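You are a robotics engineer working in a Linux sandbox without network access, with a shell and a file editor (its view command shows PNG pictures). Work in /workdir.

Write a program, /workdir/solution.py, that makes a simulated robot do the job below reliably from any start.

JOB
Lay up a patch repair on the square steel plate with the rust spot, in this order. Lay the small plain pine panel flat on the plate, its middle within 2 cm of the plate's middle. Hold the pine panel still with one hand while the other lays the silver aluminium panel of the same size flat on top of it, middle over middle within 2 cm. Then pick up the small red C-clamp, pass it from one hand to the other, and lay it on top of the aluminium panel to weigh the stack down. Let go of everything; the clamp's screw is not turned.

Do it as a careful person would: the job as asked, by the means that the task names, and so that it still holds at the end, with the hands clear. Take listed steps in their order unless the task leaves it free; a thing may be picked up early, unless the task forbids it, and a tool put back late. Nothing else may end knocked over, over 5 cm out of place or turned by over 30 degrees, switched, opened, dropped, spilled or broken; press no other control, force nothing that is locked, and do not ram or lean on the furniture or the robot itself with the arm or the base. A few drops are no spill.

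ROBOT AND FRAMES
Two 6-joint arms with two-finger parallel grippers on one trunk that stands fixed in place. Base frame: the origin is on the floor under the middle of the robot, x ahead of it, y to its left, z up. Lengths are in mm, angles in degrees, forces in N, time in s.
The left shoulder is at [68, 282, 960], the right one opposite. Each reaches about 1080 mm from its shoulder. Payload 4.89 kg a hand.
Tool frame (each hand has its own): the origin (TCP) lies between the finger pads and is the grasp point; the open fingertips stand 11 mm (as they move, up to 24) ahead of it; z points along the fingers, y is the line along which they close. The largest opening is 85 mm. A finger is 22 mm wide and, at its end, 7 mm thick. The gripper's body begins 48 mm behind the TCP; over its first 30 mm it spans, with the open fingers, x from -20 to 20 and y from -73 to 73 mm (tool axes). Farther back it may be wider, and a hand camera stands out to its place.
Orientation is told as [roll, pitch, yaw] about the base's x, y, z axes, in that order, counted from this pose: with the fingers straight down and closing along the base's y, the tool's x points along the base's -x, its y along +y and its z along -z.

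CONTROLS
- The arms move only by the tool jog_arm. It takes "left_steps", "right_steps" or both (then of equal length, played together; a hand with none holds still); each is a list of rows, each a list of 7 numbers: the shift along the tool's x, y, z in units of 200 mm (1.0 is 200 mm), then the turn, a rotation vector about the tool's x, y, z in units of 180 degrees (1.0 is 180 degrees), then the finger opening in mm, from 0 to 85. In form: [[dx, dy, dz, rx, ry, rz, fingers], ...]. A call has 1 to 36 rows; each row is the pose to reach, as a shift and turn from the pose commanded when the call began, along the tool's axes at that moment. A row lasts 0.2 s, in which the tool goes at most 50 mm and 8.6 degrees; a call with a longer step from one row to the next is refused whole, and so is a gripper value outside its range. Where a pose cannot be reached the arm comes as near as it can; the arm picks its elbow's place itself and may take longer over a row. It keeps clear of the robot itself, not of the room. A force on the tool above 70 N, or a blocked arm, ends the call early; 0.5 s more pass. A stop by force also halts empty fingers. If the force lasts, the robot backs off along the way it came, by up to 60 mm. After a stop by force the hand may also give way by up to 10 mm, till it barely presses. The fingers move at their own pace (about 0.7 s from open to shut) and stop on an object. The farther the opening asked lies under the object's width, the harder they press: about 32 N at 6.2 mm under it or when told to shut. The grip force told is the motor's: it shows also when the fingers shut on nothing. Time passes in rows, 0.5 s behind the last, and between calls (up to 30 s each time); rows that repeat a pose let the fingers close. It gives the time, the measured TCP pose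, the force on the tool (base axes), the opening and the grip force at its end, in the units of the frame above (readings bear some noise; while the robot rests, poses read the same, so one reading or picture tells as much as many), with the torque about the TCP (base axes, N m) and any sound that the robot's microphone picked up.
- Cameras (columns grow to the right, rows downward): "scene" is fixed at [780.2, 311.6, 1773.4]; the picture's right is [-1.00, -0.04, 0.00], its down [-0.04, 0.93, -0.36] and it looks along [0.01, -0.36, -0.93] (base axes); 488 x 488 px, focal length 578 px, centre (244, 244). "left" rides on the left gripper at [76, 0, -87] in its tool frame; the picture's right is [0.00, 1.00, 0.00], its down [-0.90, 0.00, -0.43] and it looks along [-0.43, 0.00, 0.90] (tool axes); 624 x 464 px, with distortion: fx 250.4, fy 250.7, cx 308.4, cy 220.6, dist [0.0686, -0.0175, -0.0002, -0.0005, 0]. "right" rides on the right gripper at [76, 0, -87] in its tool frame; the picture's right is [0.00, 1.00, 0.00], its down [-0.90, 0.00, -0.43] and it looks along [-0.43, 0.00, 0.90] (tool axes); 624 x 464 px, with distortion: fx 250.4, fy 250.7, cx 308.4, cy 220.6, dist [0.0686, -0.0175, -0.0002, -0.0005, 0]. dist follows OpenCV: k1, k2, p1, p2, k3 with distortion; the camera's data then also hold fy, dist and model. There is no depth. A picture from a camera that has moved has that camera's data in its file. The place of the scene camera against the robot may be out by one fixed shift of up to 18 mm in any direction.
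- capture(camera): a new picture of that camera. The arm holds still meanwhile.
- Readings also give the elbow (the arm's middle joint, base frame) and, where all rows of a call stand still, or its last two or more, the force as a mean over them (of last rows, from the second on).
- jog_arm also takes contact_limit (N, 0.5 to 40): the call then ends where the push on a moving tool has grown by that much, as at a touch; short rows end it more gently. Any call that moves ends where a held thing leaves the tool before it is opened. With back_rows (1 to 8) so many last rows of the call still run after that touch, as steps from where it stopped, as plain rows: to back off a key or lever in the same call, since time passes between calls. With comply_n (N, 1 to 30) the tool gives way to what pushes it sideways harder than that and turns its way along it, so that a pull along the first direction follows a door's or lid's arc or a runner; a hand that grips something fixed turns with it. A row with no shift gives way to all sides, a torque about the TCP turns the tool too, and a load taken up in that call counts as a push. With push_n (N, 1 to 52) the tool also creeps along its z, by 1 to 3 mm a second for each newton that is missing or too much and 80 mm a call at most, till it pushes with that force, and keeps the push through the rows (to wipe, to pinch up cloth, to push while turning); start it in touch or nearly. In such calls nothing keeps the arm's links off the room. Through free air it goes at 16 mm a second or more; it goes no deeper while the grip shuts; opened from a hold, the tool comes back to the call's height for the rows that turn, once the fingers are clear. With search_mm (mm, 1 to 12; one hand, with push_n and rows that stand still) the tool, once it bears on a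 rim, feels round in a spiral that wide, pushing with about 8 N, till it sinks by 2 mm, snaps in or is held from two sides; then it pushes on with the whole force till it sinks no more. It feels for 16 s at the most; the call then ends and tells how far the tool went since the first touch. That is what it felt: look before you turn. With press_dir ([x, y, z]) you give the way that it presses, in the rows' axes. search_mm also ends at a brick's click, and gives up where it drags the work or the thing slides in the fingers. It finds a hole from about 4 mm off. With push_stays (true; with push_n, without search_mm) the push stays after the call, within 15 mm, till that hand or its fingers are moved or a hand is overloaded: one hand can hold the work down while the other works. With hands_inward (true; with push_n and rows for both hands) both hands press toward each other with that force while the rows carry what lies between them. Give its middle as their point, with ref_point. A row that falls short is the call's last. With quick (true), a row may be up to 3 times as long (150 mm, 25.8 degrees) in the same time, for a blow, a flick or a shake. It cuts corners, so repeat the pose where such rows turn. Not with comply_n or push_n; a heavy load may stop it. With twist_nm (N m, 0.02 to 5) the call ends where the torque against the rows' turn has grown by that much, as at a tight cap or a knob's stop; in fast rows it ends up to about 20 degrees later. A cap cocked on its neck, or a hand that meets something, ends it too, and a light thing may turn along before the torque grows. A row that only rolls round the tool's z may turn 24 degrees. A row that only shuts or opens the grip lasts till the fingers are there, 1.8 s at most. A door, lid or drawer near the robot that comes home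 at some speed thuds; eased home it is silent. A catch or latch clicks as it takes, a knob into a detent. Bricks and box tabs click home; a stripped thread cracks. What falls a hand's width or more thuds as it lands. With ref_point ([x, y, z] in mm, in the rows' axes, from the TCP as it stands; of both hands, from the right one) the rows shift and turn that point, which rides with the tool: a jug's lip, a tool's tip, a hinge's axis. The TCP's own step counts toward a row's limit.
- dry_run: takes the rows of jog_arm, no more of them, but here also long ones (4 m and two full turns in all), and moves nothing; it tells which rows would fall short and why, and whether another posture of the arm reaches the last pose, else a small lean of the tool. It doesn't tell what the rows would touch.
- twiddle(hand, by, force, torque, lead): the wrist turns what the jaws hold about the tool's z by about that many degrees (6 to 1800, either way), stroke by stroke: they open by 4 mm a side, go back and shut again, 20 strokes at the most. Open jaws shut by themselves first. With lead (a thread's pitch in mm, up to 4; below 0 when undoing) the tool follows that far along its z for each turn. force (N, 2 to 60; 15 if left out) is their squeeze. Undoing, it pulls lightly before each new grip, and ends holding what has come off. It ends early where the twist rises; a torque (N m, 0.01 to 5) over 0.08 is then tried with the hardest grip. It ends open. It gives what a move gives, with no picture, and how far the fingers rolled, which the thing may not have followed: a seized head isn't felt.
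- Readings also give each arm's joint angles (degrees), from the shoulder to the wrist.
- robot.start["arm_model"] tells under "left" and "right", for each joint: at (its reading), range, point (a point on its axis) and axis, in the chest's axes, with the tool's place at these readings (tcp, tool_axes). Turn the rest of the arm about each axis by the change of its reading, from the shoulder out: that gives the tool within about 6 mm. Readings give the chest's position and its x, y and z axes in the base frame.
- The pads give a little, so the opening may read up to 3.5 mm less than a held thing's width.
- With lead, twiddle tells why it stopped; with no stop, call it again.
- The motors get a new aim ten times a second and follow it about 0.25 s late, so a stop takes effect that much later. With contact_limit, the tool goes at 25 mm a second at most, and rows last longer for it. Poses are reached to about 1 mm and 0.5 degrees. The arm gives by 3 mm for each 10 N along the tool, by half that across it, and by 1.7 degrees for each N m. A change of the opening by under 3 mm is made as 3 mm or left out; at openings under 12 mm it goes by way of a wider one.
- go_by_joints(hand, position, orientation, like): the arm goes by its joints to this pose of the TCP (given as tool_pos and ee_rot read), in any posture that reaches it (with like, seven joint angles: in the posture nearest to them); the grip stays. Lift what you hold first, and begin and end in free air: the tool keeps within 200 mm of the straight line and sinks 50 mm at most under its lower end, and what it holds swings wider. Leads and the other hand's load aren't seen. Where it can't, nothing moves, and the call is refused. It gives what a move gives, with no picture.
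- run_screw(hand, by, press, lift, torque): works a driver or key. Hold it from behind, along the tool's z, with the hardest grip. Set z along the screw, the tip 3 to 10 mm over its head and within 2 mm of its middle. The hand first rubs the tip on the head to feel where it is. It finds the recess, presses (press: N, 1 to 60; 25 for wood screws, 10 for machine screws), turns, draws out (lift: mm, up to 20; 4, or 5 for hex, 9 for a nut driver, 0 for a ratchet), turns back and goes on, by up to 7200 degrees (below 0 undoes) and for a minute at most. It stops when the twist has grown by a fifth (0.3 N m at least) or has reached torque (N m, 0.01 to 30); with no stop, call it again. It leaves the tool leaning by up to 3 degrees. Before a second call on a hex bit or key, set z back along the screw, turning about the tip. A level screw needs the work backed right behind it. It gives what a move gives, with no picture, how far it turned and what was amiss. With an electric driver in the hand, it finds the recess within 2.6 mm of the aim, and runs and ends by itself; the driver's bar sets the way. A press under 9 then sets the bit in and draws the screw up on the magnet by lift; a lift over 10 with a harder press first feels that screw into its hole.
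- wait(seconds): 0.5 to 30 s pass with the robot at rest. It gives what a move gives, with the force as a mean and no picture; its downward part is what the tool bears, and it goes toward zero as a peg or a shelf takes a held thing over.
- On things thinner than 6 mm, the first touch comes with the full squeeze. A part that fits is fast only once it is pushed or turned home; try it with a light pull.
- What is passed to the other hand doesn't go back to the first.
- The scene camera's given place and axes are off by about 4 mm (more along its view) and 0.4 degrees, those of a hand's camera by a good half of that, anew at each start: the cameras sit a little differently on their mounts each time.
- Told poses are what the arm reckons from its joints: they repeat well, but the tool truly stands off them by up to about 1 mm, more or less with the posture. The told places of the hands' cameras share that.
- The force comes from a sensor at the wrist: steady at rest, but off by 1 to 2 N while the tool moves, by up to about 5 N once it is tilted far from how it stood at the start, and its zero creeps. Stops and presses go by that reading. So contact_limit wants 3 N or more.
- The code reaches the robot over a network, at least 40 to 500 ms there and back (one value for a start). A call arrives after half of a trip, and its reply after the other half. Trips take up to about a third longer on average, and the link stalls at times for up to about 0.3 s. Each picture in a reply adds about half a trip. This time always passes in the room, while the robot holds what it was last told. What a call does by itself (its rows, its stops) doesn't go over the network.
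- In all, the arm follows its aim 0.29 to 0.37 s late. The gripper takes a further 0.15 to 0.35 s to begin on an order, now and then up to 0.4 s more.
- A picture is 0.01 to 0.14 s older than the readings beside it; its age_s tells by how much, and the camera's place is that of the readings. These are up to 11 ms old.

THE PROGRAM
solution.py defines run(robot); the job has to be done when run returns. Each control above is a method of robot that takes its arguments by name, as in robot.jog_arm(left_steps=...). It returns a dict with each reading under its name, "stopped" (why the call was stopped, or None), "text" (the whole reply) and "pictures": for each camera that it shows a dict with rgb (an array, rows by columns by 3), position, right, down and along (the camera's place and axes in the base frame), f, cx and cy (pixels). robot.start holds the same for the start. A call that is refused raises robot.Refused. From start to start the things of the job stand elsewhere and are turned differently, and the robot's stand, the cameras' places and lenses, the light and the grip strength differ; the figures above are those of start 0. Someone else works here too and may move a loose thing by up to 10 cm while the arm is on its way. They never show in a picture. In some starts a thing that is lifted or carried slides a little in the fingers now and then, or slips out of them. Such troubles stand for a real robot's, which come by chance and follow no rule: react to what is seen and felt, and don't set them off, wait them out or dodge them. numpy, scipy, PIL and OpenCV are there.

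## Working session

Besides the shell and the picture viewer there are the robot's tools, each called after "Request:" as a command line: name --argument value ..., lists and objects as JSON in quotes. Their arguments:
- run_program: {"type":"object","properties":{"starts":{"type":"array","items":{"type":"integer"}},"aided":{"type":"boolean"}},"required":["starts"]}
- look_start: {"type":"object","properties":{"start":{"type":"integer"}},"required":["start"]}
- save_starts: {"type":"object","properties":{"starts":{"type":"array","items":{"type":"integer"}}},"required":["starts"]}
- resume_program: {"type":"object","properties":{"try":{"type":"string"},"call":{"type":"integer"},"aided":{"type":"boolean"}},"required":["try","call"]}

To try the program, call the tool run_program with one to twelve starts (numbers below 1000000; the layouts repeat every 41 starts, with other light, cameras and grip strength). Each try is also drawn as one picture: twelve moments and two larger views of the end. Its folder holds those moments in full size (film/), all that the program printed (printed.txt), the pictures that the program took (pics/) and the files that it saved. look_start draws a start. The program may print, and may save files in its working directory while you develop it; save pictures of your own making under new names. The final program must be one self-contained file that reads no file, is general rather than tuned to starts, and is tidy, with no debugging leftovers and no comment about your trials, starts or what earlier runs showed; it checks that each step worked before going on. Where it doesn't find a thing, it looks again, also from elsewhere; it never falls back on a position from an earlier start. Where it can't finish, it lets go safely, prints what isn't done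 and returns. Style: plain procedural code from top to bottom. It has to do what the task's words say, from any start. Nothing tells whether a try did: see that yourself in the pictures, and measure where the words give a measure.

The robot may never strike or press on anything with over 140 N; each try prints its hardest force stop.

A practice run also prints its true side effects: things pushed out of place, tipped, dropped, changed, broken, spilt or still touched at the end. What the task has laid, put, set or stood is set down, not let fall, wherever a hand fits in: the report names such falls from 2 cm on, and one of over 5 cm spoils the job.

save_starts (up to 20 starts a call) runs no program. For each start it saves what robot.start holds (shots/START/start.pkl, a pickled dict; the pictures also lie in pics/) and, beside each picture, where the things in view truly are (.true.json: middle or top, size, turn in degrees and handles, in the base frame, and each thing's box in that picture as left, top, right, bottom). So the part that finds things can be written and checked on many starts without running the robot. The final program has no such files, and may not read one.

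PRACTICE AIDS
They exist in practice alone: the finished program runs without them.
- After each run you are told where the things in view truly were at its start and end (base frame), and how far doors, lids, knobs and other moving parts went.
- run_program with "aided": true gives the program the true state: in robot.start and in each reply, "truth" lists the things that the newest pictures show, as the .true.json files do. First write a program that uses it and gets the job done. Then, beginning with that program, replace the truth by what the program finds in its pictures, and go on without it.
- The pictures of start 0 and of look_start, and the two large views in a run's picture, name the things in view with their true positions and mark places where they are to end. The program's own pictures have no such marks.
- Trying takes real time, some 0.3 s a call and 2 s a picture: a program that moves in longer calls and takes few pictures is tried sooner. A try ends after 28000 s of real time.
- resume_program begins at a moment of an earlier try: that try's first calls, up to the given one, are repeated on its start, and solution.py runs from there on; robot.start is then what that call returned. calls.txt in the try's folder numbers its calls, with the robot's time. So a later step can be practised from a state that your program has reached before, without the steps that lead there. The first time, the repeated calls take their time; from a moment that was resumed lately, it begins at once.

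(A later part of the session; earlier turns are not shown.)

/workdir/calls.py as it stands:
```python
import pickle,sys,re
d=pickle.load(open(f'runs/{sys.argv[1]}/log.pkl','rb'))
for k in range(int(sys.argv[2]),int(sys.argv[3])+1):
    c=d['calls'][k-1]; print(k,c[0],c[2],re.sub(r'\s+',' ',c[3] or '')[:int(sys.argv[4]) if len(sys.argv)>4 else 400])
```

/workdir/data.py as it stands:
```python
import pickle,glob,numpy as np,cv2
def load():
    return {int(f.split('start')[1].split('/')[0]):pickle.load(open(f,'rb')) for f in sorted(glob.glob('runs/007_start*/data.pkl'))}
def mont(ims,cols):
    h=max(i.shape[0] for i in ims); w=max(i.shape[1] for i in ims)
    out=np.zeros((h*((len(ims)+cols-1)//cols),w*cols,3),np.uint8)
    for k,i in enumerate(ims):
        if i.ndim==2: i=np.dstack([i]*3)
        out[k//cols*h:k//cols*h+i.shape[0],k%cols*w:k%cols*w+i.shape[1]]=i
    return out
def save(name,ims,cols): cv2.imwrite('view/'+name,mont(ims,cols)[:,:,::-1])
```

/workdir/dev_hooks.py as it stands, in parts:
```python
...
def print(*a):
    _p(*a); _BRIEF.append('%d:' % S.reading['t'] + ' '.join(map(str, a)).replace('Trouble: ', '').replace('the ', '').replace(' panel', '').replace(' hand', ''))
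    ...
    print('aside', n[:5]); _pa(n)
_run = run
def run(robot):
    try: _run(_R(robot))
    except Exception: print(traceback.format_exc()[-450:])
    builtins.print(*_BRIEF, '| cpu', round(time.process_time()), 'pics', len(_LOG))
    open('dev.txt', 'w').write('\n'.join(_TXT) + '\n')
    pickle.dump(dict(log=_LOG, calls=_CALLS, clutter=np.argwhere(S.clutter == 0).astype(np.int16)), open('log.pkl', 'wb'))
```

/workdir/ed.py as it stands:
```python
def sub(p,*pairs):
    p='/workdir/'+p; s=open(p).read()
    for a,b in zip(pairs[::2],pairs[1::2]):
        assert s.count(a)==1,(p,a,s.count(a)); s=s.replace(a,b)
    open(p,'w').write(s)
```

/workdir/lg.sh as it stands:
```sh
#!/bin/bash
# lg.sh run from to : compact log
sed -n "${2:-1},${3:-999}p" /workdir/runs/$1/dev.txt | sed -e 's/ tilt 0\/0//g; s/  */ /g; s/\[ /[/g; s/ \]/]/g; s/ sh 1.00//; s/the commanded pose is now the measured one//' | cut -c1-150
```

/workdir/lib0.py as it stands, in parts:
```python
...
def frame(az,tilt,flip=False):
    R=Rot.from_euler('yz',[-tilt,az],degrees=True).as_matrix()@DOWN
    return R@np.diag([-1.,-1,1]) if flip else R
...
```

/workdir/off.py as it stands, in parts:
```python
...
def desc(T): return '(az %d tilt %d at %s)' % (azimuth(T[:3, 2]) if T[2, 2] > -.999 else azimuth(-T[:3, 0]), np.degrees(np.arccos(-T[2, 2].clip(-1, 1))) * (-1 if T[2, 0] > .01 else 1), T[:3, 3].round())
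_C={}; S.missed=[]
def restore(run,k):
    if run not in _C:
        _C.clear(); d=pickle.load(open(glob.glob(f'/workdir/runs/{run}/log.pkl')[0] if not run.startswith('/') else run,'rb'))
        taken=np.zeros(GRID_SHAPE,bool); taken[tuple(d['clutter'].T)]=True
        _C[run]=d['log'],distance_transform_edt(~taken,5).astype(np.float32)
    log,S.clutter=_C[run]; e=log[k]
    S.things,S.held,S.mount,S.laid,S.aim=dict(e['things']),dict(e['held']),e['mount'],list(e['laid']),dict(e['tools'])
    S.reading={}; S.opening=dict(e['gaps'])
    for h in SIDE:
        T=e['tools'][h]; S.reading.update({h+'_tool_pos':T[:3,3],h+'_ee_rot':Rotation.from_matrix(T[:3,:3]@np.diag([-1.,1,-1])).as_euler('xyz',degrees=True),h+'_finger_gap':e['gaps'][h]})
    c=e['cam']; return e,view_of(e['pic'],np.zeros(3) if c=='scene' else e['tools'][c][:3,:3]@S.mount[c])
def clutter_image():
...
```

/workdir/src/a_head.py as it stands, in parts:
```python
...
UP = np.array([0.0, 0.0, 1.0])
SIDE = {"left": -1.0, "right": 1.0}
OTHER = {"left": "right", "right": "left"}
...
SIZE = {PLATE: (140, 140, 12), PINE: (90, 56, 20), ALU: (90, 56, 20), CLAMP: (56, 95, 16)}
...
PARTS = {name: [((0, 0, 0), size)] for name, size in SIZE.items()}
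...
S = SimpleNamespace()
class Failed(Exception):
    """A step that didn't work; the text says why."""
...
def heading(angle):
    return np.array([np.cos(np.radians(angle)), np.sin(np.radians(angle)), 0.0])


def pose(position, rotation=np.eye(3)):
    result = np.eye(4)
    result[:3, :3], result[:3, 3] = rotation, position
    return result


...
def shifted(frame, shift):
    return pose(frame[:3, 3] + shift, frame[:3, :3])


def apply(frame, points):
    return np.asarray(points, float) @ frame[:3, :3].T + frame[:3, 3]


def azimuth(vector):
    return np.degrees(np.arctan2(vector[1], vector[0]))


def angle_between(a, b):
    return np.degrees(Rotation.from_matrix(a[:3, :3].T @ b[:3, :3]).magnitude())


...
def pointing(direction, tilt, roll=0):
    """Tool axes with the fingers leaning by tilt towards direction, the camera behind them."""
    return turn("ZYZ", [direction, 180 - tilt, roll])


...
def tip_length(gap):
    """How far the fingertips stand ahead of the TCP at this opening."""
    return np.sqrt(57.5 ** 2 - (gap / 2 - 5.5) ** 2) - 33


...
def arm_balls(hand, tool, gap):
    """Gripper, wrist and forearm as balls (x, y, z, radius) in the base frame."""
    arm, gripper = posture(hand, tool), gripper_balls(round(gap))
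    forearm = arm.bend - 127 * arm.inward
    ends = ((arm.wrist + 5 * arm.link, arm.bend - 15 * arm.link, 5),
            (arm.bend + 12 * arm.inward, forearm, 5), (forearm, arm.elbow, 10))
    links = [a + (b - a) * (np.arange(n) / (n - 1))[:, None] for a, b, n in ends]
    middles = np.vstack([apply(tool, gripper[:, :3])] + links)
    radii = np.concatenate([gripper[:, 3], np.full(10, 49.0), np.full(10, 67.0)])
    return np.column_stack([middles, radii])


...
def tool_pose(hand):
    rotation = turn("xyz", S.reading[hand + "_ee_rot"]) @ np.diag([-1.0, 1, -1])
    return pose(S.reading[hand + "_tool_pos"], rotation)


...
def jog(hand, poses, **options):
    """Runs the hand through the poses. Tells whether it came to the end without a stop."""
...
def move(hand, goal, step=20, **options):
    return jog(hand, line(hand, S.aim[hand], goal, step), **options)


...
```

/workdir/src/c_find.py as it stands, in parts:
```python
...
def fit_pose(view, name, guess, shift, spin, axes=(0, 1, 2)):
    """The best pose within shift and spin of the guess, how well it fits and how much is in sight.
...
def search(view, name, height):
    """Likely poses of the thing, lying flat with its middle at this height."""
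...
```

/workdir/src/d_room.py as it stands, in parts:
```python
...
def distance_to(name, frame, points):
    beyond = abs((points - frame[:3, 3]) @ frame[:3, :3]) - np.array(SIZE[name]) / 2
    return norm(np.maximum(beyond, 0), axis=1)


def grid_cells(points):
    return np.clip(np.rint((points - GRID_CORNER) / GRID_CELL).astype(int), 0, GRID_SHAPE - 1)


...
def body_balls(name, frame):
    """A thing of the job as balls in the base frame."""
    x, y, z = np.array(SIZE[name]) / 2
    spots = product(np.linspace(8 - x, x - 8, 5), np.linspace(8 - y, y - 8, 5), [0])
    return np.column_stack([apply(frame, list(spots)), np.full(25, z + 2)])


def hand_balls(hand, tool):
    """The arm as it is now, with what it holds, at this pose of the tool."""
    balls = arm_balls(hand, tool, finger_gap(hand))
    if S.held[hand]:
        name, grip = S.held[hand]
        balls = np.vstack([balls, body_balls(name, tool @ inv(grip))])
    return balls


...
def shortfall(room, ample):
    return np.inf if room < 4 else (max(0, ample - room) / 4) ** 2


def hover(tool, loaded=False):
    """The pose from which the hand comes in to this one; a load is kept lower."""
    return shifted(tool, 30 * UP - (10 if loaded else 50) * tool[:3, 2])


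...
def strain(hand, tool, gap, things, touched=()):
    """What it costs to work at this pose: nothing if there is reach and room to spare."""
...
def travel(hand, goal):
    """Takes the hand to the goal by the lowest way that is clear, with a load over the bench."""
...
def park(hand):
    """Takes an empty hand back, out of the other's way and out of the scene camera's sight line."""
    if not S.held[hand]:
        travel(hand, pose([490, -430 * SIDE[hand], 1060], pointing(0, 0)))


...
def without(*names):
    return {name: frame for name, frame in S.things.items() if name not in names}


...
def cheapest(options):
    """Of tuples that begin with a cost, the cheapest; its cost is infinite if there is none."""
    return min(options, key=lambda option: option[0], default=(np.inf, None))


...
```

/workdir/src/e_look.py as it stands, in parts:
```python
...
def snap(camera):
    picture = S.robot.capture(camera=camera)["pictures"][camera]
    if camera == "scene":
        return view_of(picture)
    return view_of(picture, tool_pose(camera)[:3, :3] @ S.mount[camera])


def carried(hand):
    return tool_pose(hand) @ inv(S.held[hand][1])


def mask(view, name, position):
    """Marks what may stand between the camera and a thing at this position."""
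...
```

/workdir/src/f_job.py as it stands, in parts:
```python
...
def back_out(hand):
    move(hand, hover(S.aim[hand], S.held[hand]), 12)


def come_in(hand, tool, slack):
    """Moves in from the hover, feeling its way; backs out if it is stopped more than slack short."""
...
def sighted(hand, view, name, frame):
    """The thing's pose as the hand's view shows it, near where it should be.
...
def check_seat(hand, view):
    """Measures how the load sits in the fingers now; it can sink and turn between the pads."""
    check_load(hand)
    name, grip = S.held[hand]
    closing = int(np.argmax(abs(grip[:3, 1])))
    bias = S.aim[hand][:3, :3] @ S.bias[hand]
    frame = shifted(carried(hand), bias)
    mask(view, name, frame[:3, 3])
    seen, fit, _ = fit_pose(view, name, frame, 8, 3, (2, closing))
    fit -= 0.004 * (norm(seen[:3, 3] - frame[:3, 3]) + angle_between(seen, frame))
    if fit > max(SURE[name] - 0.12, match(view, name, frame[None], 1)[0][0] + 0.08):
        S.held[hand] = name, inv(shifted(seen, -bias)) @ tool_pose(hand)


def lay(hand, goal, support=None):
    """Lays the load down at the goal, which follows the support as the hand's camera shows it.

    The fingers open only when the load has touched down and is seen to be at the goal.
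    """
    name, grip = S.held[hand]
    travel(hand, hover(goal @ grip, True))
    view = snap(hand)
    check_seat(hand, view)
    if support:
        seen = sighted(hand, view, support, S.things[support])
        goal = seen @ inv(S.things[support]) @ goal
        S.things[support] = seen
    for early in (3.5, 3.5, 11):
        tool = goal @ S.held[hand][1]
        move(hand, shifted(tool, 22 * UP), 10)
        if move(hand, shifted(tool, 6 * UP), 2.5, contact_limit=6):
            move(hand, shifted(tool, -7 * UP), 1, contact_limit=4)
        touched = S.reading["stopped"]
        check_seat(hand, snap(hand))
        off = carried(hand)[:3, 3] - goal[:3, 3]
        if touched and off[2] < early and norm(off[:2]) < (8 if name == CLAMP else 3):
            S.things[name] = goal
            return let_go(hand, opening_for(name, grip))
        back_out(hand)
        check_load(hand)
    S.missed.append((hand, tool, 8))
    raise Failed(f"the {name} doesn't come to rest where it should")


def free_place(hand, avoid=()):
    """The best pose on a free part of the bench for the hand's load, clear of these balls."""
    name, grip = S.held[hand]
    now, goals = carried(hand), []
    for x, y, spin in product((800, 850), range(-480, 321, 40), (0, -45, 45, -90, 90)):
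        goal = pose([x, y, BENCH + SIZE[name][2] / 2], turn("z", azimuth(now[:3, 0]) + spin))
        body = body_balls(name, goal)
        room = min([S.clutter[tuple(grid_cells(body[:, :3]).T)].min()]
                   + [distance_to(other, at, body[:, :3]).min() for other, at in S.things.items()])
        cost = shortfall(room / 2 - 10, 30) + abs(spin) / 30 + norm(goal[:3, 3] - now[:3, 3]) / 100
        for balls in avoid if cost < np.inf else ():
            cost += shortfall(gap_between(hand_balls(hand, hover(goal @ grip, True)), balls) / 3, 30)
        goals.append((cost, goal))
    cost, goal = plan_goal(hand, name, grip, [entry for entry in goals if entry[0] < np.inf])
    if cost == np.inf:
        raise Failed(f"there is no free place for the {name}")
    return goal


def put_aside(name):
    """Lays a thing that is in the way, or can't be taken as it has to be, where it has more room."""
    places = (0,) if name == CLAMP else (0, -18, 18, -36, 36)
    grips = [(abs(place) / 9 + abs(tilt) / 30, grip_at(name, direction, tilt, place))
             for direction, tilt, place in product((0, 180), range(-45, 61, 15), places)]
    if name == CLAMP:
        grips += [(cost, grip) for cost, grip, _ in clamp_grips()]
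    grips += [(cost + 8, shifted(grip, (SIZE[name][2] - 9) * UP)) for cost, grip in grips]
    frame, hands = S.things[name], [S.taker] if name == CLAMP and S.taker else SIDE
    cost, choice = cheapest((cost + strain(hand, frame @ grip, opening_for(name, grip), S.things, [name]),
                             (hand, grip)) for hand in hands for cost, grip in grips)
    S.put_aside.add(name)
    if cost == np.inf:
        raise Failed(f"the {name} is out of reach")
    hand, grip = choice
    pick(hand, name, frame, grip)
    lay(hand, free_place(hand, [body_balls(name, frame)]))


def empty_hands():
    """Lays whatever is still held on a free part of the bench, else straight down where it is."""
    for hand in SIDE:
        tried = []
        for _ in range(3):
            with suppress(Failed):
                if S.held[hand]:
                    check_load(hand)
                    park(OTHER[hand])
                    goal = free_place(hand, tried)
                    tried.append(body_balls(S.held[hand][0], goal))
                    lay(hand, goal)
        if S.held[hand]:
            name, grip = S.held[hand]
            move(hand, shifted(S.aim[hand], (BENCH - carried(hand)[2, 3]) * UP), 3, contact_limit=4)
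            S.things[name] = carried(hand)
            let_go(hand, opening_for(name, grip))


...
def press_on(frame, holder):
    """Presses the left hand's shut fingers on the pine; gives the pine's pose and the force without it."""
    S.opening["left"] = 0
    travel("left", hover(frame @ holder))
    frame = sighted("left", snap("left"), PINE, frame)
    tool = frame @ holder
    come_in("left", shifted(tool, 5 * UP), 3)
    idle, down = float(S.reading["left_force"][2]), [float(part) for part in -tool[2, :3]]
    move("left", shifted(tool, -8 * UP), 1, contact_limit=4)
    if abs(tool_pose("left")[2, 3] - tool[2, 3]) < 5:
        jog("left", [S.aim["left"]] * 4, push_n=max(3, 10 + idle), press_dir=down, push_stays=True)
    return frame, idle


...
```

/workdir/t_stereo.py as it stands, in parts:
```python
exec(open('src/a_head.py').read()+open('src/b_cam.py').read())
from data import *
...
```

```bash
cd /workdir && cat src/c_find.py src/e_look.py
```

```text
# ---------------------------------------------------------------- finding things in a picture

# Points on the cross that marks a panel's middle, then points between its arms.
MARK = np.array([(r * np.cos(a), r * np.sin(a), 10) for first, radii in ((0, (4, 7.5)), (0.785, (8, 12)))
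                 for r in radii for a in first + np.arange(4) * np.pi / 2])


def face_edges(corners, facing, spacing):
    """Points round a face as rows of three vectors: place, way out over the edge, face's normal.

    The way out is as long as the next edge, which tells how broad the face is there.
    """
    corners, rows = np.array(corners, float), []
    for a, b, c in zip(corners, np.roll(corners, -1, 0), np.roll(corners, -2, 0)):
        count = max(2, round(norm(b - a) / spacing))
        out = cross(unit(b - a), facing) * norm(c - b)
        rows += [(a + (b - a) * (k + 1) / (count + 1), out, facing) for k in range(count)]
    return rows


@lru_cache(maxsize=None)
def outline(name, sides=False):
    """The edges of a thing's top, and of its sides if asked for, in the thing's own frame."""
    if name == CLAMP and not sides:
        chain = [(12.5, 38.5), (12.5, 47.5), (-28, 47.5), (-28, -22.5), (12.5, -22.5),
                 (12.5, -13.5), (-19, -13.5), (-19, 38.5)]
        return np.array(face_edges([(a, b, 0) for a, b in chain], UP, 6))
    rows = []
    for middle, size in PARTS[name]:
        x, y, z = np.array(size) / 2 - BEVEL[name]
        top = np.array([(x, y, z), (-x, y, z), (-x, -y, z), (x, -y, z)]) + middle
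        rows += face_edges(top, UP, max(5, (x + y) / 14))
        for a, b in zip(top, np.roll(top, -1, 0)) if sides and name != PLATE else ():
            rows += face_edges([b, a, a - 2 * z * UP, b - 2 * z * UP], cross(unit(b - a), UP), 7)
    return np.array(rows)


def against_bars(eye, points):
    """Which of these points, in the clamp's frame, lie in line with a bar as seen from the eye."""
    hit = False
    for middle, size in PARTS[CLAMP]:
        half = np.array(size) / 2 - BEVEL[CLAMP]
        near, far = [(middle + corner - eye) / (points - eye + 1e-9) for corner in (-half, half)]
        hit |= np.minimum(near, far).max(axis=1) < np.maximum(near, far).min(axis=1)
    return hit


def face_points(name):
    if name == CLAMP:
        return np.array([(-23.5, y, 0) for y in range(-14, 40, 9)] + list(product((-12, 0, 8), (43, -18), [0])))
    return outline(name)[::3, 0] * (0.75, 0.75, 1)


def likeness(name, colours):
    """How far colours are those of the thing, from 0 to 1."""
    bright, warm, yellow = np.moveaxis(colours, -1, 0)
    if name == CLAMP:
        return np.clip((-yellow - 0.12) / 0.3, 0, 1) * np.clip(warm / 0.2, 0, 1)
    lit = np.clip((bright - 1.42) / 0.1, 0, 1)
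    if name == PINE:
        # Against the light, pine loses its yellow and is only a little warmer than metal.
        pale = 0.35 * np.clip((warm - 0.02) / 0.05, 0, 1)
        return lit * np.clip((yellow - 0.02) / 0.05, pale, 1) * np.clip((0.28 - yellow) / 0.06, 0, 1)
    return lit * np.clip((0.13 - warm) / 0.1, 0, 1) * np.clip((0.1 - abs(yellow)) / 0.05, 0, 1)


def match(view, name, frames, slack):
    """For each pose: how well the thing's shape fits within slack, and how much of it is in sight."""
    def pixels(local):
        return project(view, local @ frames[:, :3, :3].transpose(0, 2, 1) + frames[:, None, :3, 3])

    eye = (view.frame[:3, 3] - frames[:, :3, 3])[:, None] @ frames[:, :3, :3]
    close = slack < 2.5
    edges = outline(name, close)
    edges = edges[(((eye[0] - edges[:, 0]) * edges[:, 2]).sum(axis=1) > 0) | (edges[:, 2, 2] > 0)]
    points, breadth, facing = edges[:, 0], norm(edges[:, 1], axis=1), edges[:, 2]
    out, ray = edges[:, 1] / breadth[:, None], eye - points
    above, beyond = (ray * facing).sum(axis=2, keepdims=True), (ray * out).sum(axis=2, keepdims=True)
    across = (above * out - beyond * facing) / np.hypot(above, beyond)
    per_mm = view.focal[0] / max(40, (frames[0, :3, 3] - view.frame[:3, 3]) @ view.frame[:3, 2])
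    slack = max(slack, 1.3 / per_mm)
    colours = blurred(view.colours, 0.55 * slack * per_mm)
    if name == CLAMP and not close:
        # Its sides are as red as its top, so the near rim shows at the bottom of the bars.
        points = points - 6.5 * np.tanh(8 * beyond / norm(ray, axis=2, keepdims=True)) * UP - 0.5 * out
    inner, outer = pixels(points - slack * across), pixels(points + slack * across)
    within = sample(colours, inner)
    if name == CLAMP:
        around = sample(colours, outer)[..., 2]
        worth = np.ones(len(edges))
        if close:
            around = np.minimum(around, sample(colours, pixels(points + 5 * across))[..., 2])
            worth = norm(np.cross(np.cross(out, facing), ray[0]), axis=1) / norm(ray[0], axis=1)
            for reach in (slack + 1, 6):
                worth *= ~against_bars(eye[0], points + reach * across[0])
        step, rough = np.maximum(0, np.minimum(around, -0.05) - within[..., 2]) / 4, 0
    else:
        step = norm(sample(colours, outer) - within, axis=2)
        rough = norm(sample(colours, pixels(points - (3 + 2 * slack) * across)) - within, axis=2)
        worth = np.clip(breadth * (above / np.hypot(above, beyond))[0, :, 0] / 8 - 0.8, 0, 1)
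    weight = worth * sample(view.clear, inner) * sample(view.clear, outer) / max(1, worth.sum())
    score, share = (weight * step / (step + rough + 0.035)).sum(axis=1), weight.sum(axis=1)
    total = share + 0.1
    if name in (PINE, ALU):
        lines = cv2.morphologyEx(blurred(view.colours[..., 0], 0.7), cv2.MORPH_BLACKHAT, np.ones((7, 7)))
        lines = cv2.dilate(lines / (lines + 0.025), np.ones((1 + 2 * int(slack * per_mm / 3),) * 2))
        mark = pixels(MARK)
        on, off = sample(blurred(lines, 0.7), mark).reshape(-1, 2, 8).mean(axis=2).T
        shown = sample(view.clear, mark).min(axis=1) * np.clip(unit(eye[0, 0] - 10 * UP)[2] - 0.25, 0, 0.35)
        score, total = score + shown * 1.15 * (on - off), total + shown
    return score / total, share


def fit_pose(view, name, guess, shift, spin, axes=(0, 1, 2)):
    """The best pose within shift and spin of the guess, how well it fits and how much is in sight.

    It is shifted along the guess's axes named first and turned about the last one. Of poses
    that fit about equally well, the one nearest to the guess is taken.
    """
    spacing, frame = max(2, shift / 7), guess
    counts = [int(shift / spacing)] * (len(axes) - 1) + [int(spin / spacing / 1.5)]
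    for _ in range(5):
        amounts = spacing * np.array(list(product(*[sorted(range(-n, n + 1), key=abs) for n in counts])))
        steps = np.tile(np.eye(4), (len(amounts), 1, 1))
        steps[:, axes[:-1], 3] = amounts[:, :-1]
        steps[:, :3, :3] = turn("xyz"[axes[-1]], 1.5 * amounts[:, -1:])
        fits, shares = match(view, name, frame @ steps, spacing)
        change = inv(guess) @ frame @ steps
        away = norm(change[:, :3, 3], axis=1) + 40 * norm(change[:, :3, :3] - np.eye(3), axis=(1, 2))
        best = np.argmax(fits - 0.07 * away / (shift + spin + 10))
        frame, spacing, counts = frame @ steps[best], spacing / 2, [2] * len(axes)
    return frame, fits[best], shares[best]


def colour_share(view, name, frame):
    """How far the thing's face has the right colours, from 0 to 1; the plate needs its rust spot."""
    colours, face = blurred(view.colours, 1.5), face_points(name)
    pixels = project(view, apply(frame, [face, face * (0.35, 0.35, 1)]))
    weight, (rim, middle) = sample(view.clear, pixels)[0], sample(colours, pixels)
    share = (weight * likeness(name, rim)).sum() / max(weight.sum(), 2)
    if name == PLATE and PLATE not in S.things:
        share *= np.clip((np.median(rim[:, 2]) - middle[:, 2].mean()) / 0.03, 0, 1)
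    return share


def search(view, name, height):
    """Likely poses of the thing, lying flat with its middle at this height."""
    ground = np.dstack(np.meshgrid(np.arange(540, 1200, 3), np.arange(-640, 540, 3),
                                   [height + face_points(name)[0, 2]])).astype(float)
    alike = sample(likeness(name, blurred(view.colours, 1)) * view.clear, project(view, ground))
    x, y = np.meshgrid(*[np.arange(-111, 112, 3)] * 2)
    period, peaks, found = {PLATE: 90, CLAMP: 360}.get(name, 180), 0, []
    for yaw in range(0, period, 10):
        local = np.dstack([x, y, 0 * x]) @ turn("z", yaw)
        beyond = np.min([(abs(local - middle) - np.array(size) / 2).max(axis=2)
                         for middle, size in PARTS[name]], axis=0)
        inside, border = beyond < 0, (beyond > 4) & (beyond < 20)
        kernel = inside / inside.sum() - border / border.sum()
        peaks = np.maximum(peaks, cv2.filter2D(alike, -1, kernel))
    for _ in range(5):
        row, column = np.unravel_index(np.argmax(peaks), peaks.shape)
        if peaks[row, column] < 0.15:
            break
        guess = pose([*ground[row, column, :2], height])
        found.append(fit_pose(view, name, guess, 21, period / 2)[0])
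        cv2.circle(peaks, (int(column), int(row)), 14, 0, -1)
    return found


def mount_error(view, tool, gap):
    """How far a hand's camera truly sits from its given place, told by where the fingers show."""
    y, z = gap / 2, tip_length(gap) - 0.2
    edges = [((9.7, y + 1.5, z), (9.7, y + 5.5, z), (0, 0, 1)),
             ((7, y, z), (-9, y, z), (0, -1, 0)),
             ((-12.3, y, z - 4), (-12.3, y, z - 30), (0, -1, 0)),
             ((9.7, y + 7, z - 2), (9.7, y + 7, z - 7), (0, 1, 0))]
    points = np.vstack([np.linspace(a, b, 6) * (1, j, 1) for a, b, _ in edges for j in (-1, 1)])
    normals = np.vstack([np.tile(n, (6, 1)) * (1, j, 1) for _, _, n in edges for j in (-1, 1)])
    error, spacing, span = np.zeros(3), 1.0, range(-7, 8)
    for _ in range(4):
        errors = error + spacing * np.array(list(product(span, repeat=3)))
        outer, inner = [project(view, apply(tool, points + out * normals - errors[:, None]))
                        for out in (0.5 + spacing / 2, -0.5 - spacing / 2)]
        bright = blurred(view.colours[..., 0], 0.7 + spacing)
        contrast = np.sqrt(np.maximum(sample(bright, outer) - sample(bright, inner), 0) + 0.02)
        error = errors[np.argmax(contrast.sum(axis=1))]
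        spacing, span = spacing / 2, range(-3, 4)
    return error


# ---------------------------------------------------------------- looking

SURE = {PLATE: 0.5, PINE: 0.45, ALU: 0.45, CLAMP: 0.44}


def snap(camera):
    picture = S.robot.capture(camera=camera)["pictures"][camera]
    if camera == "scene":
        return view_of(picture)
    return view_of(picture, tool_pose(camera)[:3, :3] @ S.mount[camera])


def carried(hand):
    return tool_pose(hand) @ inv(S.held[hand][1])


def mask(view, name, position):
    """Marks what may stand between the camera and a thing at this position."""
    view.clear[:], eye = 1, view.frame[:3, 3]
    others = without(name)
    for hand in SIDE:
        balls = arm_balls(hand, tool_pose(hand), finger_gap(hand))
        hide(view, balls[norm(balls[:, :3] - eye, axis=1) < norm(position - eye) + 30])
        if S.held[hand] and S.held[hand][0] != name:
            others[S.held[hand][0]] = carried(hand)
    for other, frame in others.items():
        if frame[2, 3] > position[2] + 8:
            hide_box(view, frame, SIZE[other])


def confirm(view, name, guess, shift, spin, axes=(0, 1, 2)):
    """The thing's pose if the view shows it near the guess, else None.

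    A poorer fit will do if the thing shows just where it was expected, or if the view is flat.
    """
    mask(view, name, guess[:3, 3])
    frame, fit, share = fit_pose(view, name, guess, shift, spin, axes)
    ray = unit(guess[:3, 3] - view.frame[:3, 3])
    off = norm(cross(frame[:3, 3] - guess[:3, 3], ray)) + angle_between(frame, guess) / 2
    needed = SURE[name] - max(0, 0.12 - off / 50, 0.21 + 0.3 * ray[2])
    return frame if share > 0.25 and fit > needed * 1.1 * share / (share + 0.1) else None


def ground_under(name, points):
    """The height at these places of the bench and of the things set down before this one."""
    heights = np.full(len(points), BENCH)
    for other, frame in takewhile(lambda entry: entry[0] != name, S.things.items()):
        half, normal = np.array(SIZE[other]) / 2, frame[:3, 2]
        rise = (half[2] - (points - frame[:3, 3]) @ normal) / normal[2]
        over = distance_to(other, frame, points + rise[:, None] * UP) < 0.1
        heights = np.maximum(heights, over * (points[:, 2] + rise))
    return heights


def settled(name, frame, lean=(0, 0)):
    """The pose in which the thing rests at this place, if its weight acts this far off its middle."""
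    x, y, z = np.array(SIZE[name]) / 2
    underside = apply(frame, list(product(np.linspace(-x, x, 19), np.linspace(-y, y, 19), [-z])))
    places = np.column_stack([underside[:, :2] - frame[:2, 3], np.ones(len(underside))])
    plane = linprog([*lean, 1], -places, -ground_under(name, underside), bounds=(None, None)).x
    normal = unit(np.append(-plane[:2], 1))
    along = unit(frame[:3, 0] - (frame[:3, 0] @ normal) * normal)
    return pose([*frame[:2, 3], plane[2] + z / normal[2]], np.column_stack([along, cross(normal, along), normal]))


def measure(view, name, guess):
    """How well the view shows the thing resting near the guess (1 is sure), and its pose there."""
    guess, options = settled(name, guess), []
    mask(view, name, guess[:3, 3])
    rough, start = fit_pose(view, name, guess, 24, 12)[0], None
    for lean in ((0, 0), (8, 0), (-8, 0), (0, 8), (0, -8)):
        frame = settled(name, rough, lean)
        if start is None or not np.allclose(frame, start, atol=0.01):
            start = frame
            frame = settled(name, fit_pose(view, name, frame, 12, 9)[0], lean)
            frame, fit, share = fit_pose(view, name, frame, 4, 3)
            options.append((fit / SURE[name] * min(1, share / 0.35), frame))
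    quality, frame = max(options, key=lambda option: option[0])
    taken = any(norm(frame[:3, 3] - at[:3, 3]) < 14 for at in without(name).values())
    return (not taken) * quality * min(1, 0.3 + 2.2 * colour_share(view, name, frame)), frame


def candidates(view, name):
    """Likely poses, best first, of the thing lying anywhere in the view."""
    half, found = SIZE[name][2] / 2, []
    for top in {BENCH, *ground_under(name, S.things.get(PLATE, np.eye(4))[None, :3, 3])}:
        mask(view, name, np.array([800, 0, BENCH + 999]))
        for guess in search(view, name, top + half):
            quality, frame = measure(view, name, guess)
            if quality > 0.7 and all(norm(frame[:3, 3] - other[:3, 3]) > 5 for _, other in found):
                found.append((quality * (0.5 + colour_share(view, name, frame)), frame))
    return [frame for _, frame in sorted(found, key=lambda entry: -entry[0])]


def look(position):
    """A close view of this place from the empty hand that gets there best."""
    options = []
    for hand, direction, tilt in product(SIDE, (0, -25, 25, -50, 50), (0, 15, 30, 45)):
        rotation = pointing(direction, tilt)
        tool = pose(position - rotation @ (55, 0, 165), rotation)
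        arm = posture(hand, tool)
        if arm.reachable and arm.stretch < 795 and not S.held[hand]:
            cost = shortfall(clearance(arm_balls(hand, tool, 85), S.things) - 15, 25)
            cost += setbacks(hand, tool) + tilt / 15 + abs(direction) / 40 + SIDE[hand] * (position[1] - 50) / 150
            options.append((cost + norm(tool[:3, 3] - S.aim[hand][:3, 3]) / 400, (hand, tool)))
    cost, choice = cheapest(options)
    return None if cost == np.inf else look_from(*choice)


def look_from(hand, tool, opening=85):
    park(OTHER[hand])
    S.opening[hand] = opening
    travel(hand, tool)
    return snap(hand)


def guesses(name):
    """Where to look for a thing: where it was, then where wider views show something like it."""
    if name in S.things:
        yield S.things[name]
    for hand in SIDE:
        park(hand)
    yield from candidates(snap("scene"), name)[:2]
    for hand, y in (("right", -120), ("right", -380), ("left", 180)):
        yield from candidates(look_from(hand, pose([740, y, 1060], pointing(0, 5))), name)[:2]


def locate(name):
    """Finds the thing and measures its pose from close by."""
    for guess in guesses(name):
        for _ in range(2):
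            view = look(guess[:3, 3])
            if view is None:
                break
            quality, frame = measure(view, name, guess)
            if quality > 1.1:
                S.things[name] = frame
                return
            found = candidates(view, name)
            if not found:
                break
            guess = found[0]
    raise Failed(f"the {name} is not to be found")


def survey():
    """Checks where the hands' cameras sit, and gives points on what stands on the bench."""
    points = []
    for hand, y_near, y_wide in (("left", 40, 170), ("right", -200, -250)):
        view = look_from(hand, pose([666, y_near, 983], pointing(0, 0)))
        S.mount[hand] = mount_error(view, tool_pose(hand), finger_gap(hand))
        views = []
        for shift in ((45, 0, 21), (0, 0, 0), (0, 50, 0)):
            views.append(look_from(hand, pose([730, y_wide, 1085], pointing(0, 36)) @ pose(shift), 0))
            hide(views[-1], placed(gripper_balls(0), tool_pose(hand)))
        points.append(stereo_points(views[1], views[::2]))
    points = np.vstack(points)
    heights = points[:, 2] - BENCH
    # A few points afloat by themselves are mismatches.
    company = cKDTree(points).query_ball_point(points, 30, return_length=True)
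    return points[(heights > 23) & (company > heights / 5)]
```

```bash
cd /workdir && cat > t_q.py <<'E'
import glob,re,sys,numpy as np
rows=[]
for f in sorted(sum([glob.glob(f'runs/{p}*/dev.txt') for p in sys.argv[1:]],[])):
    for l in open(f):
        m=re.search(r'#(\d+) \w+ measure (\w+) +q ([\d.]+) moved ([\d.]+) err \[(.*?)\]',l)
        if m: rows.append((float(m.group(3)),float(m.group(4)),np.linalg.norm([float(x) for x in m.group(5).split()]),m.group(2),f[5:-8],m.group(1)))
print(len(rows))
print('good, low q'); 
for r in sorted(r for r in rows if r[2]<6)[:32]: print('  q %.2f moved %.1f err %.1f'%r[:3],*r[3:])
print('bad, high q')
for r in sorted((r for r in rows if r[2]>=6),reverse=True)[:14]: print('  q %.2f moved %.1f err %.1f'%r[:3],*r[3:])
E
python t_q.py 019 02
```

```text
1082
good, low q
  q 0.43 moved 13.2 err 2.0 pine 020_start93 54
  q 0.44 moved 2.0 err 2.7 pine 020_start93 83
  q 0.45 moved 3.1 err 3.3 pine 020_start93 34
  q 0.45 moved 7.0 err 1.6 pine 020_start93 17
  q 0.45 moved 7.0 err 1.7 pine 020_start93 52
  q 0.45 moved 13.4 err 2.3 pine 020_start93 37
  q 0.45 moved 13.6 err 2.5 pine 020_start93 19
  q 0.45 moved 13.9 err 2.8 pine 020_start93 71
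  q 0.47 moved 6.7 err 1.3 pine 020_start93 69
  q 1.02 moved 0.5 err 1.9 alumi 025_start185 40
  q 1.02 moved 2.6 err 2.3 alumi 025_start185 34
  q 1.02 moved 3.4 err 0.9 alumi 021_start101 32
  q 1.06 moved 0.2 err 3.0 alumi 025_start185 50
  q 1.06 moved 1.3 err 2.3 alumi 025_start185 39
  q 1.07 moved 0.3 err 3.0 alumi 025_start185 47
  q 1.08 moved 0.6 err 2.0 alumi 025_start185 53
  q 1.09 moved 3.3 err 3.2 alumi 025_start185 49
  q 1.10 moved 0.2 err 2.2 alumi 025_start185 55
  q 1.12 moved 2.5 err 0.8 alumi 025_start198 32
  q 1.16 moved 0.3 err 0.8 pine 024_start128 18
  q 1.18 moved 1.2 err 0.6 pine 019_start5 17
  q 1.18 moved 1.6 err 0.1 alumi 019_start5 23
  q 1.18 moved 1.9 err 1.0 alumi 020_start82 21
  q 1.19 moved 0.2 err 2.2 steel 025_start204 15
  q 1.21 moved 0.7 err 3.6 steel 021_start93 22
  q 1.21 moved 2.7 err 1.3 alumi 025_start201 25
  q 1.21 moved 6.8 err 5.9 clamp 024_start155 41
  q 1.22 moved 0.9 err 0.4 alumi 021_start97 25
  q 1.22 moved 1.0 err 1.0 steel 023_start104 31
  q 1.22 moved 1.0 err 1.8 alumi 023_start87 25
  q 1.22 moved 3.6 err 1.4 alumi 025_start169 25
  q 1.23 moved 0.3 err 1.0 steel 024_start162 15
bad, high q
  q 0.97 moved 11.4 err 693.4 pine 020_start93 21
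  q 0.91 moved 24.3 err 699.0 pine 020_start93 39
  q 0.91 moved 2.0 err 699.7 pine 020_start93 24
  q 0.90 moved 5.2 err 699.5 pine 020_start93 31
  q 0.89 moved 14.3 err 693.2 pine 020_start93 26
  q 0.89 moved 5.5 err 699.5 pine 020_start93 44
  q 0.89 moved 3.1 err 51.0 pine 022_start103 18
  q 0.88 moved 1.7 err 699.6 pine 020_start93 42
  q 0.87 moved 21.0 err 698.7 pine 020_start93 73
  q 0.87 moved 11.1 err 699.2 pine 020_start93 76
  q 0.86 moved 6.6 err 698.4 pine 020_start93 64
  q 0.82 moved 21.5 err 48.1 alumi 024_start138 29
  q 0.81 moved 20.4 err 46.7 alumi 022_start116 22
  q 0.80 moved 35.3 err 49.5 pine 023_start120 29
```

```bash
cd /workdir && ./lg.sh 025_start196 19 28; python - <<'E'
from off import *
ims=[]
for k in (20,22,25):
    e,v=restore('025_start196',k); t=e['truth'].get(ALU); print(k,e['t'],t and (t['centre'],t['yaw'],t['tilt']),desc(e['tools']['right']))
    ims.append(v.rgb[100:,100:520])
save('view/a.png',np.hstack(ims))
E
cat data.py | grep -n -A4 "def save"
```

```text
 release right (az 60 tilt 40 at [999. -63. 847.]) [0.5 -0.3 0.2] [-0.8 0.2 -2.8] other [0.6 -0.5 0.1] call 43
 #17 right measure steel q 1.41 moved 1.4 err [-1.1 0.6 0.] yaw -0.4
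 #18 right measure pine q 1.38 moved 0.9 err [-0.2 0.7 0.] yaw 0.1
 #19 right fit12 alumi fit 0.69 moved 0.7/0.0 err [-0.9 1. 0.] yaw -0.2 
 in right (az 0 tilt -49 at [762. -94. 833.]) off [-0.7 0.5 -0.] t 118 call 54
 #20 right fit6 alumi fit 0.76 sh 0.98 moved 1.6/0.0 err [-0.5 1.3 -1.6] yaw -0.2 
 closed right alumi 55.9 36.7 [1.4 0.3 -0.7]
 #21 left fit12 pine fit 0.62 sh 0.65 moved 1.3/0.4 err [-0.2 -0.6 0.] yaw 0.4 
 in left (az -9 tilt 46 at [994. 11. 869.]) off [-0.3 0.1 0.3] t 143 call 64
 pressed [-0.2 -0.1 -2.4] dF 9.9
20 118.0 ([769.0, -95.0, 820.0], 0.0, 0) (az 0 tilt -50 at [761. -94. 833.])
22 150.4 ([1028.0, -37.0, 892.0], 60.0, 15) (az 59 tilt -50 at [1011.  -67.  902.])
25 169.0 ([1034.0, -30.0, 863.0], 60.0, 15) (az 60 tilt -50 at [1017.  -60.  873.])
11:def save(name,ims,cols): cv2.imwrite('view/'+name,mont(ims,cols)[:,:,::-1])Traceback (most recent call last):
  File "<stdin>", line 6, in <module>
TypeError: save() missing 1 required positional argument: 'cols'
```

```bash
cd /workdir && python - <<'E'
from off import *
ims=[]
for k in (20,22,25):
    e,v=restore('025_start196',k)
    ims.append(v.rgb[100:,100:520])
    if k>20:
        name,grip=S.held['right']; fr=carried('right'); mask(v,name,fr[:3,3])
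        for sh,sp,ax in ((8,3,(2,1)),(30,20,(2,1)),(30,20,(0,2,1))):
            t0=time.time(); F,fit,share=fit_pose(v,name,fr,sh,sp,ax); print(k,sh,ax,'%.2f %.2f'%(fit,share),F[:3,3]-e['truth'][ALU]['centre'],np.degrees(np.arccos(min(1,F[2,2]))).round(),'%.1fs'%(time.time()-t0))
save('a.png',ims,3)
E
python calls.py 025_start196 55 60 3000 | sed 's/left_tool_pos.*right_tool_pos/ /; s/right_joint angles.*//' | cut -c1-260
```

```text
22 8 (2, 1) 0.19 0.76 [-12.7 -24.1  -2.8] 1.0 0.0s
22 30 (2, 1) 0.20 0.77 [-12.8 -24.3  -0.5] 4.0 0.0s
22 30 (0, 2, 1) 0.43 0.83 [ 0.8 -0.3 -1.5] 15.0 0.1s
25 8 (2, 1) 0.17 0.76 [-13.  -24.   -3.8] 0.0 0.0s
25 30 (2, 1) 0.22 0.54 [-12.8 -23.7   6.2] 22.0 0.0s
25 30 (0, 2, 1) 0.45 0.80 [ 0.5 -0.3 -1.7] 16.0 0.1s
55 capture {'camera': 'right'} 
56 jog_arm {} t: 119.9  : [760.9, -93.4, 833.5] right_ee_rot: [0.2, 50.0, 179.8] right_force: [1.4, 0.3, -0.7] right_mean force: [0.43, 0.45, -0.57] right_wrist_torque: [-0.15, -0.27, -0.14] right_finger_gap: 55.9 right_grasp_force: 36.7 
57 jog_arm {} t: 121.5  : [761.9, -93.6, 867.5] right_ee_rot: [0.1, 50.0, 179.7] right_force: [0.8, 1.0, -4.2] right_wrist_torque: [-0.09, -0.06, -0.15] right_finger_gap: 55.9 right_grasp_force: 36.7 
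58 jog_arm {} t: 127.2  : [865.2, -144.3, 894.3] right_ee_rot: [-18.6, -42.8, 53.1] right_force: [0.2, 0.2, -2.3] right_wrist_torque: [0.04, -0.26, -0.13] right_finger_gap: 55.9 right_grasp_force: 37.0 
59 jog_arm {} t: 131.9  : [968.2, -194.6, 899.9] right_ee_rot: [31.8, 38.9, -80.3] right_force: [-0.4, 0.4, -5.6] right_wrist_torque: [0.15, -0.18, -0.14] right_finger_gap: 55.9 right_grasp_force: 37.1 
60 jog_arm {} t: 133.5  : [988.6, -204.9, 901.3] right_ee_rot: [0.3, 49.9, -119.7] right_force: [-0.5, 0.4, -4.9] right_wrist_torque: [0.09, -0.13, -0.16] right_finger_gap: 55.9 right_grasp_force: 37.2 
```

View /workdir/view/a.png

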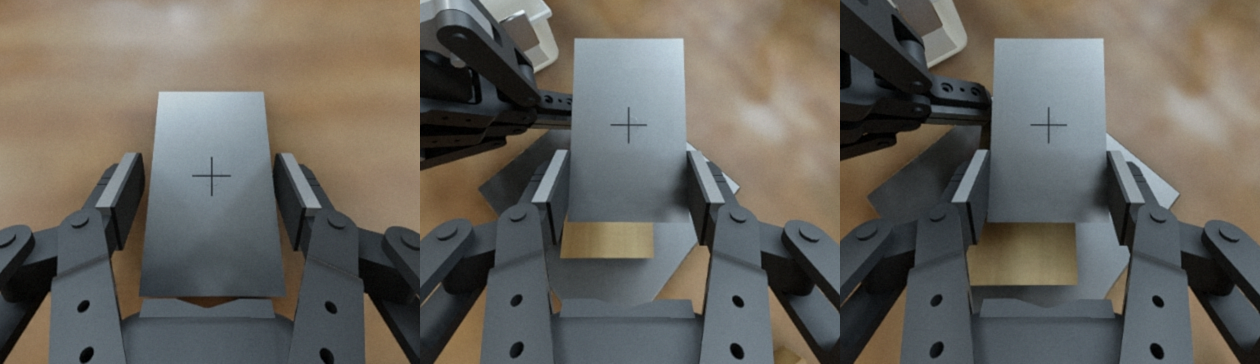

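```bash
cd /workdir && cat > t_seat2.py <<'E'
from off import *
import off
rows=[]
for path in sorted(glob.glob('/workdir/runs/019*/log.pkl')+glob.glob('/workdir/runs/02*/log.pkl')):
    restore(path,0); log=off._C[path][0]
    for k,e in enumerate(log):
        for name,guess,shift,spin,axes in e['calls']:
            if shift!=8 or name not in e['truth']: continue
            e,v=restore(path,k); mask(v,name,guess[:3,3]); c=axes[1]
            F,fit,_=fit_pose(v,name,guess,8,3,axes); W,wfit,sh=fit_pose(v,name,guess,30,20,(1-c,2,c))
            t=e['truth'][name]['centre']
            rows.append((fit,wfit,norm(F[:3,3]-t),norm(W[:3,3]-t),norm(W[:3,3]-guess[:3,3]),angle_between(W,guess),name[:5],path.split('/')[3],k))
print(len(rows))
f=lambda r:print('  narrow %.2f wide %.2f | err %.1f %.1f | moved %.0f/%.0f'%r[:6],*r[6:])
print('lowest narrow'); [f(r) for r in sorted(rows)[:16]]
print('largest gain'); [f(r) for r in sorted(rows,key=lambda r:r[0]-r[1])[:14]]
E
python t_seat2.py
```

```text
267
lowest narrow
  narrow 0.17 wide 0.49 | err 27.9 1.5 | moved 28/15 alumi 025_start196 25
  narrow 0.19 wide 0.51 | err 27.4 1.4 | moved 27/15 alumi 025_start196 23
  narrow 0.20 wide 0.56 | err 27.2 0.8 | moved 27/14 alumi 025_start196 24
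  narrow 0.21 wide 0.46 | err 27.4 1.8 | moved 28/15 alumi 025_start196 22
  narrow 0.32 wide 0.36 | err 5.9 2.3 | moved 1/0 alumi 021_start101 29
  narrow 0.33 wide 0.32 | err 6.0 5.3 | moved 4/7 clamp 021_start106 40
  narrow 0.33 wide 0.32 | err 2.6 8.2 | moved 9/7 pine  021_start102 15
  narrow 0.34 wide 0.34 | err 4.1 2.9 | moved 3/4 clamp 021_start98 33
  narrow 0.35 wide 0.36 | err 4.1 2.2 | moved 1/0 pine  021_start100 15
  narrow 0.36 wide 0.67 | err 3.8 21.3 | moved 21/23 clamp 022_start112 33
  narrow 0.36 wide 0.37 | err 2.6 6.0 | moved 7/19 pine  021_start102 16
  narrow 0.37 wide 0.42 | err 3.5 3.1 | moved 4/2 clamp 021_start102 39
  narrow 0.37 wide 0.38 | err 4.7 3.5 | moved 3/3 clamp 021_start92 33
  narrow 0.38 wide 0.46 | err 1.4 1.5 | moved 2/0 alumi 021_start101 30
  narrow 0.39 wide 0.40 | err 2.3 4.3 | moved 6/15 pine  021_start98 15
  narrow 0.39 wide 0.40 | err 0.9 2.1 | moved 1/1 pine  023_start118 22
largest gain
  narrow 0.20 wide 0.56 | err 27.2 0.8 | moved 27/14 alumi 025_start196 24
  narrow 0.17 wide 0.49 | err 27.9 1.5 | moved 28/15 alumi 025_start196 25
  narrow 0.19 wide 0.51 | err 27.4 1.4 | moved 27/15 alumi 025_start196 23
  narrow 0.36 wide 0.67 | err 3.8 21.3 | moved 21/23 clamp 022_start112 33
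  narrow 0.39 wide 0.65 | err 4.5 21.2 | moved 21/24 clamp 022_start111 33
  narrow 0.21 wide 0.46 | err 27.4 1.8 | moved 28/15 alumi 025_start196 22
  narrow 0.49 wide 0.72 | err 3.9 2.0 | moved 17/0 pine  023_start122 15
  narrow 0.44 wide 0.65 | err 2.6 23.8 | moved 23/25 clamp 024_start151 38
  narrow 0.46 wide 0.65 | err 2.6 22.7 | moved 23/25 clamp 022_start111 32
  narrow 0.55 wide 0.73 | err 1.3 2.8 | moved 2/0 pine  022_start115 16
  narrow 0.46 wide 0.64 | err 1.9 27.4 | moved 27/24 clamp 022_start112 32
  narrow 0.51 wide 0.68 | err 1.7 2.9 | moved 2/0 pine  022_start115 15
  narrow 0.49 wide 0.65 | err 2.7 22.2 | moved 22/25 clamp 021_start102 38
  narrow 0.50 wide 0.65 | err 2.6 21.5 | moved 21/23 clamp 021_start105 32
```

```bash
cd /workdir && rm -rf src_v4 && cp -r src src_v4 && python - <<'E'
from ed import sub
sub('src/a_head.py','np.full(10, 49.0)','np.full(10, 45.0)','arm.bend - 15 * arm.link','arm.bend - 19 * arm.link','arm.bend + 12 * arm.inward','arm.bend + 16 * arm.inward')
sub('src/e_look.py',
'''            if quality > 1.1:
''','''            stayed = name in S.laid and norm((frame - S.things[name])[:3, 3]) < 5
            if quality > (0.85 if stayed else 1.1):
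''')
sub('src/d_room.py',
'''def hand_balls(hand, tool):''','''def room_around(name, frame):
    """How far a thing at this pose is from the clutter and from the things that lie beside it."""
    body = body_balls(name, frame)[:, :3]
    beside = [distance_to(other, at, body).min() for other, at in without(name).items()
              if at[2, 3] + SIZE[other][2] / 2 > frame[2, 3]]
    return min([S.clutter[tuple(grid_cells(body).T)].min(), *beside])


def hand_balls(hand, tool):''')
sub('src/f_job.py',
'''    fit -= 0.004 * (norm(seen[:3, 3] - frame[:3, 3]) + angle_between(seen, frame))
''','''    if fit < 0.29:
        seen, fit, _ = fit_pose(view, name, frame, 30, 20, (1 - closing, 2, closing))
    fit -= min(0.09, 0.004 * (norm(seen[:3, 3] - frame[:3, 3]) + angle_between(seen, frame)))
''',
'''        tool = goal @ S.held[hand][1]
''','''        tool = goal @ S.held[hand][1]
        if norm((tool - goal @ grip)[:3, 3]) > 18 or angle_between(tool, goal @ grip) > 11:
            raise Failed(f"the {name} has slid in the fingers")
''',
'''        body = body_balls(name, goal)
        room = min([S.clutter[tuple(grid_cells(body[:, :3]).T)].min()]
                   + [distance_to(other, at, body[:, :3]).min() for other, at in S.things.items()])
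        cost = shortfall(room / 2 - 10, 30) + abs(spin) / 30 + norm(goal[:3, 3] - now[:3, 3]) / 100
''','''        cost = shortfall(room_around(name, goal) / 2 - 10, 30)
        cost += abs(spin) / 30 + norm(goal[:3, 3] - now[:3, 3]) / 100
''',
'''def put_aside(name):''','''def press_down(hand, tool, slide=np.zeros(3), **options):
    """Presses down at this pose, sliding if asked to; gives the force that was felt before the touch."""
    come_in(hand, shifted(tool, 5 * UP), 3)
    idle, down = float(S.reading[hand + "_force"][2]), [float(part) for part in -tool[2, :3]]
    move(hand, shifted(tool, -8 * UP), 1, contact_limit=4)
    if abs(tool_pose(hand)[2, 3] - tool[2, 3]) < 5:
        poses = [shifted(S.aim[hand], slide * k / 8) for k in (0, 0, *range(9))]
        jog(hand, poses, push_n=max(3, 10 + idle), press_dir=down, **options)
    return idle


def slide_nearer(name, hands):
    """Presses shut fingers on a thing that can't be gripped where it lies, and slides it a little."""
    frame, (middle, size), options = S.things[name], PARTS[name][0], []
    slide = max((35 * heading(angle) for angle in range(90, 271, 30)),
                key=lambda slide: min(room_around(name, shifted(frame, slide)), 45) - slide[0] / 4)
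    along = np.array(size) * (np.array(size) == max(size))
    for hand, place, direction, tilt in product(hands, (-0.25, 0.25), range(-60, 61, 20), (10, 30, 50)):
        rotation = pointing(direction, tilt)
        spot = apply(frame, middle + place * along + size[2] / 2 * UP)
        tool = pose(spot - rotation @ (-11, 0, tip_length(0)), rotation)
        cost = sum(strain(hand, at, 0, S.things, [name]) for at in (tool, shifted(tool, slide)))
        options.append((cost - (spot - frame[:3, 3]) @ slide / 200, (hand, tool)))
    cost, choice = cheapest(options)
    if cost == np.inf:
        raise Failed(f"the {name} is out of reach")
    hand, tool = choice
    park(OTHER[hand])
    S.opening[hand] = 0
    travel(hand, hover(tool))
    sighted(hand, snap(hand), name, frame)
    press_down(hand, tool, slide)
    back_out(hand)
    S.things[name] = shifted(S.things.pop(name), 0.7 * slide)
    S.put_aside.remove(name)


def put_aside(name):''',
'''        raise Failed(f"the {name} is out of reach")
    hand, grip = choice
''','''        return slide_nearer(name, hands)
    hand, grip = choice
''',
'''    tool = frame @ holder
    come_in("left", shifted(tool, 5 * UP), 3)
    idle, down = float(S.reading["left_force"][2]), [float(part) for part in -tool[2, :3]]
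    move("left", shifted(tool, -8 * UP), 1, contact_limit=4)
    if abs(tool_pose("left")[2, 3] - tool[2, 3]) < 5:
        jog("left", [S.aim["left"]] * 4, push_n=max(3, 10 + idle), press_dir=down, push_stays=True)
    return frame, idle
''','''    return frame, press_down("left", frame @ holder, push_stays=True)
''',
'''    empty_hands()
    for hand in SIDE:
        with suppress(Failed):
            park(hand)
''','''    with suppress(robot.Refused):
        empty_hands()
    for hand in SIDE:
        with suppress(Failed, robot.Refused):
            park(hand)
''')
E
python - <<'E'
from off import *
R=pointing(0,40); print(R@(-11,0,0), R@(11,0,0))
E
cat dev_resume.py | head -30; cat build.sh; sed -n 44,50p runs/025_start204/calls.txt
```

```text
[8.4 0.  7.1] [-8.4  0.  -7.1]
def run(robot):
    t=robot.start['text']; print(t[t.index('chest axes'):][:900])
#!/bin/bash
cd /workdir; cat src/*.py > solution.py; [ -n "$1" ] && cat dev_hooks.py >> solution.py
python3 -m pyflakes solution.py 2>/dev/null; python3 -c "import solution"; wc -l solution.py
44 98.1 s jog_arm
45 98.2 s capture
46 100.8 s jog_arm
47 100.9 s capture
48 104.4 s jog_arm
49 104.4 s capture
50 108.0 s jog_arm
```

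```bash
cd /workdir && python - <<'E'
from ed import sub
sub('src/f_job.py','rotation @ (-11, 0, tip_length(0))','rotation @ (11, 0, tip_length(0))')
sub('dev_hooks.py',"_run = run\n","""_sn = slide_nearer
def slide_nearer(n, h):
    print('slide', n[:5], S.things[n][:3, 3].round(), round(azimuth(S.things[n][:3, 0]))); _sn(n, h)
_run = run
""",
"pickle.dump(dict(log=_LOG,","[e['pic'].update(rgb=cv2.imencode('.png', np.asarray(e['pic']['rgb'], np.uint8))[1]) for e in _LOG]\n    pickle.dump(dict(log=_LOG,")
sub('off.py',"    c=e['cam']; return","    if e['pic']['rgb'].ndim<3: e['pic']['rgb']=cv2.imdecode(e['pic']['rgb'],1)\n    c=e['cam']; return")
E
./build.sh dev
```

```text
1487 solution.py
```

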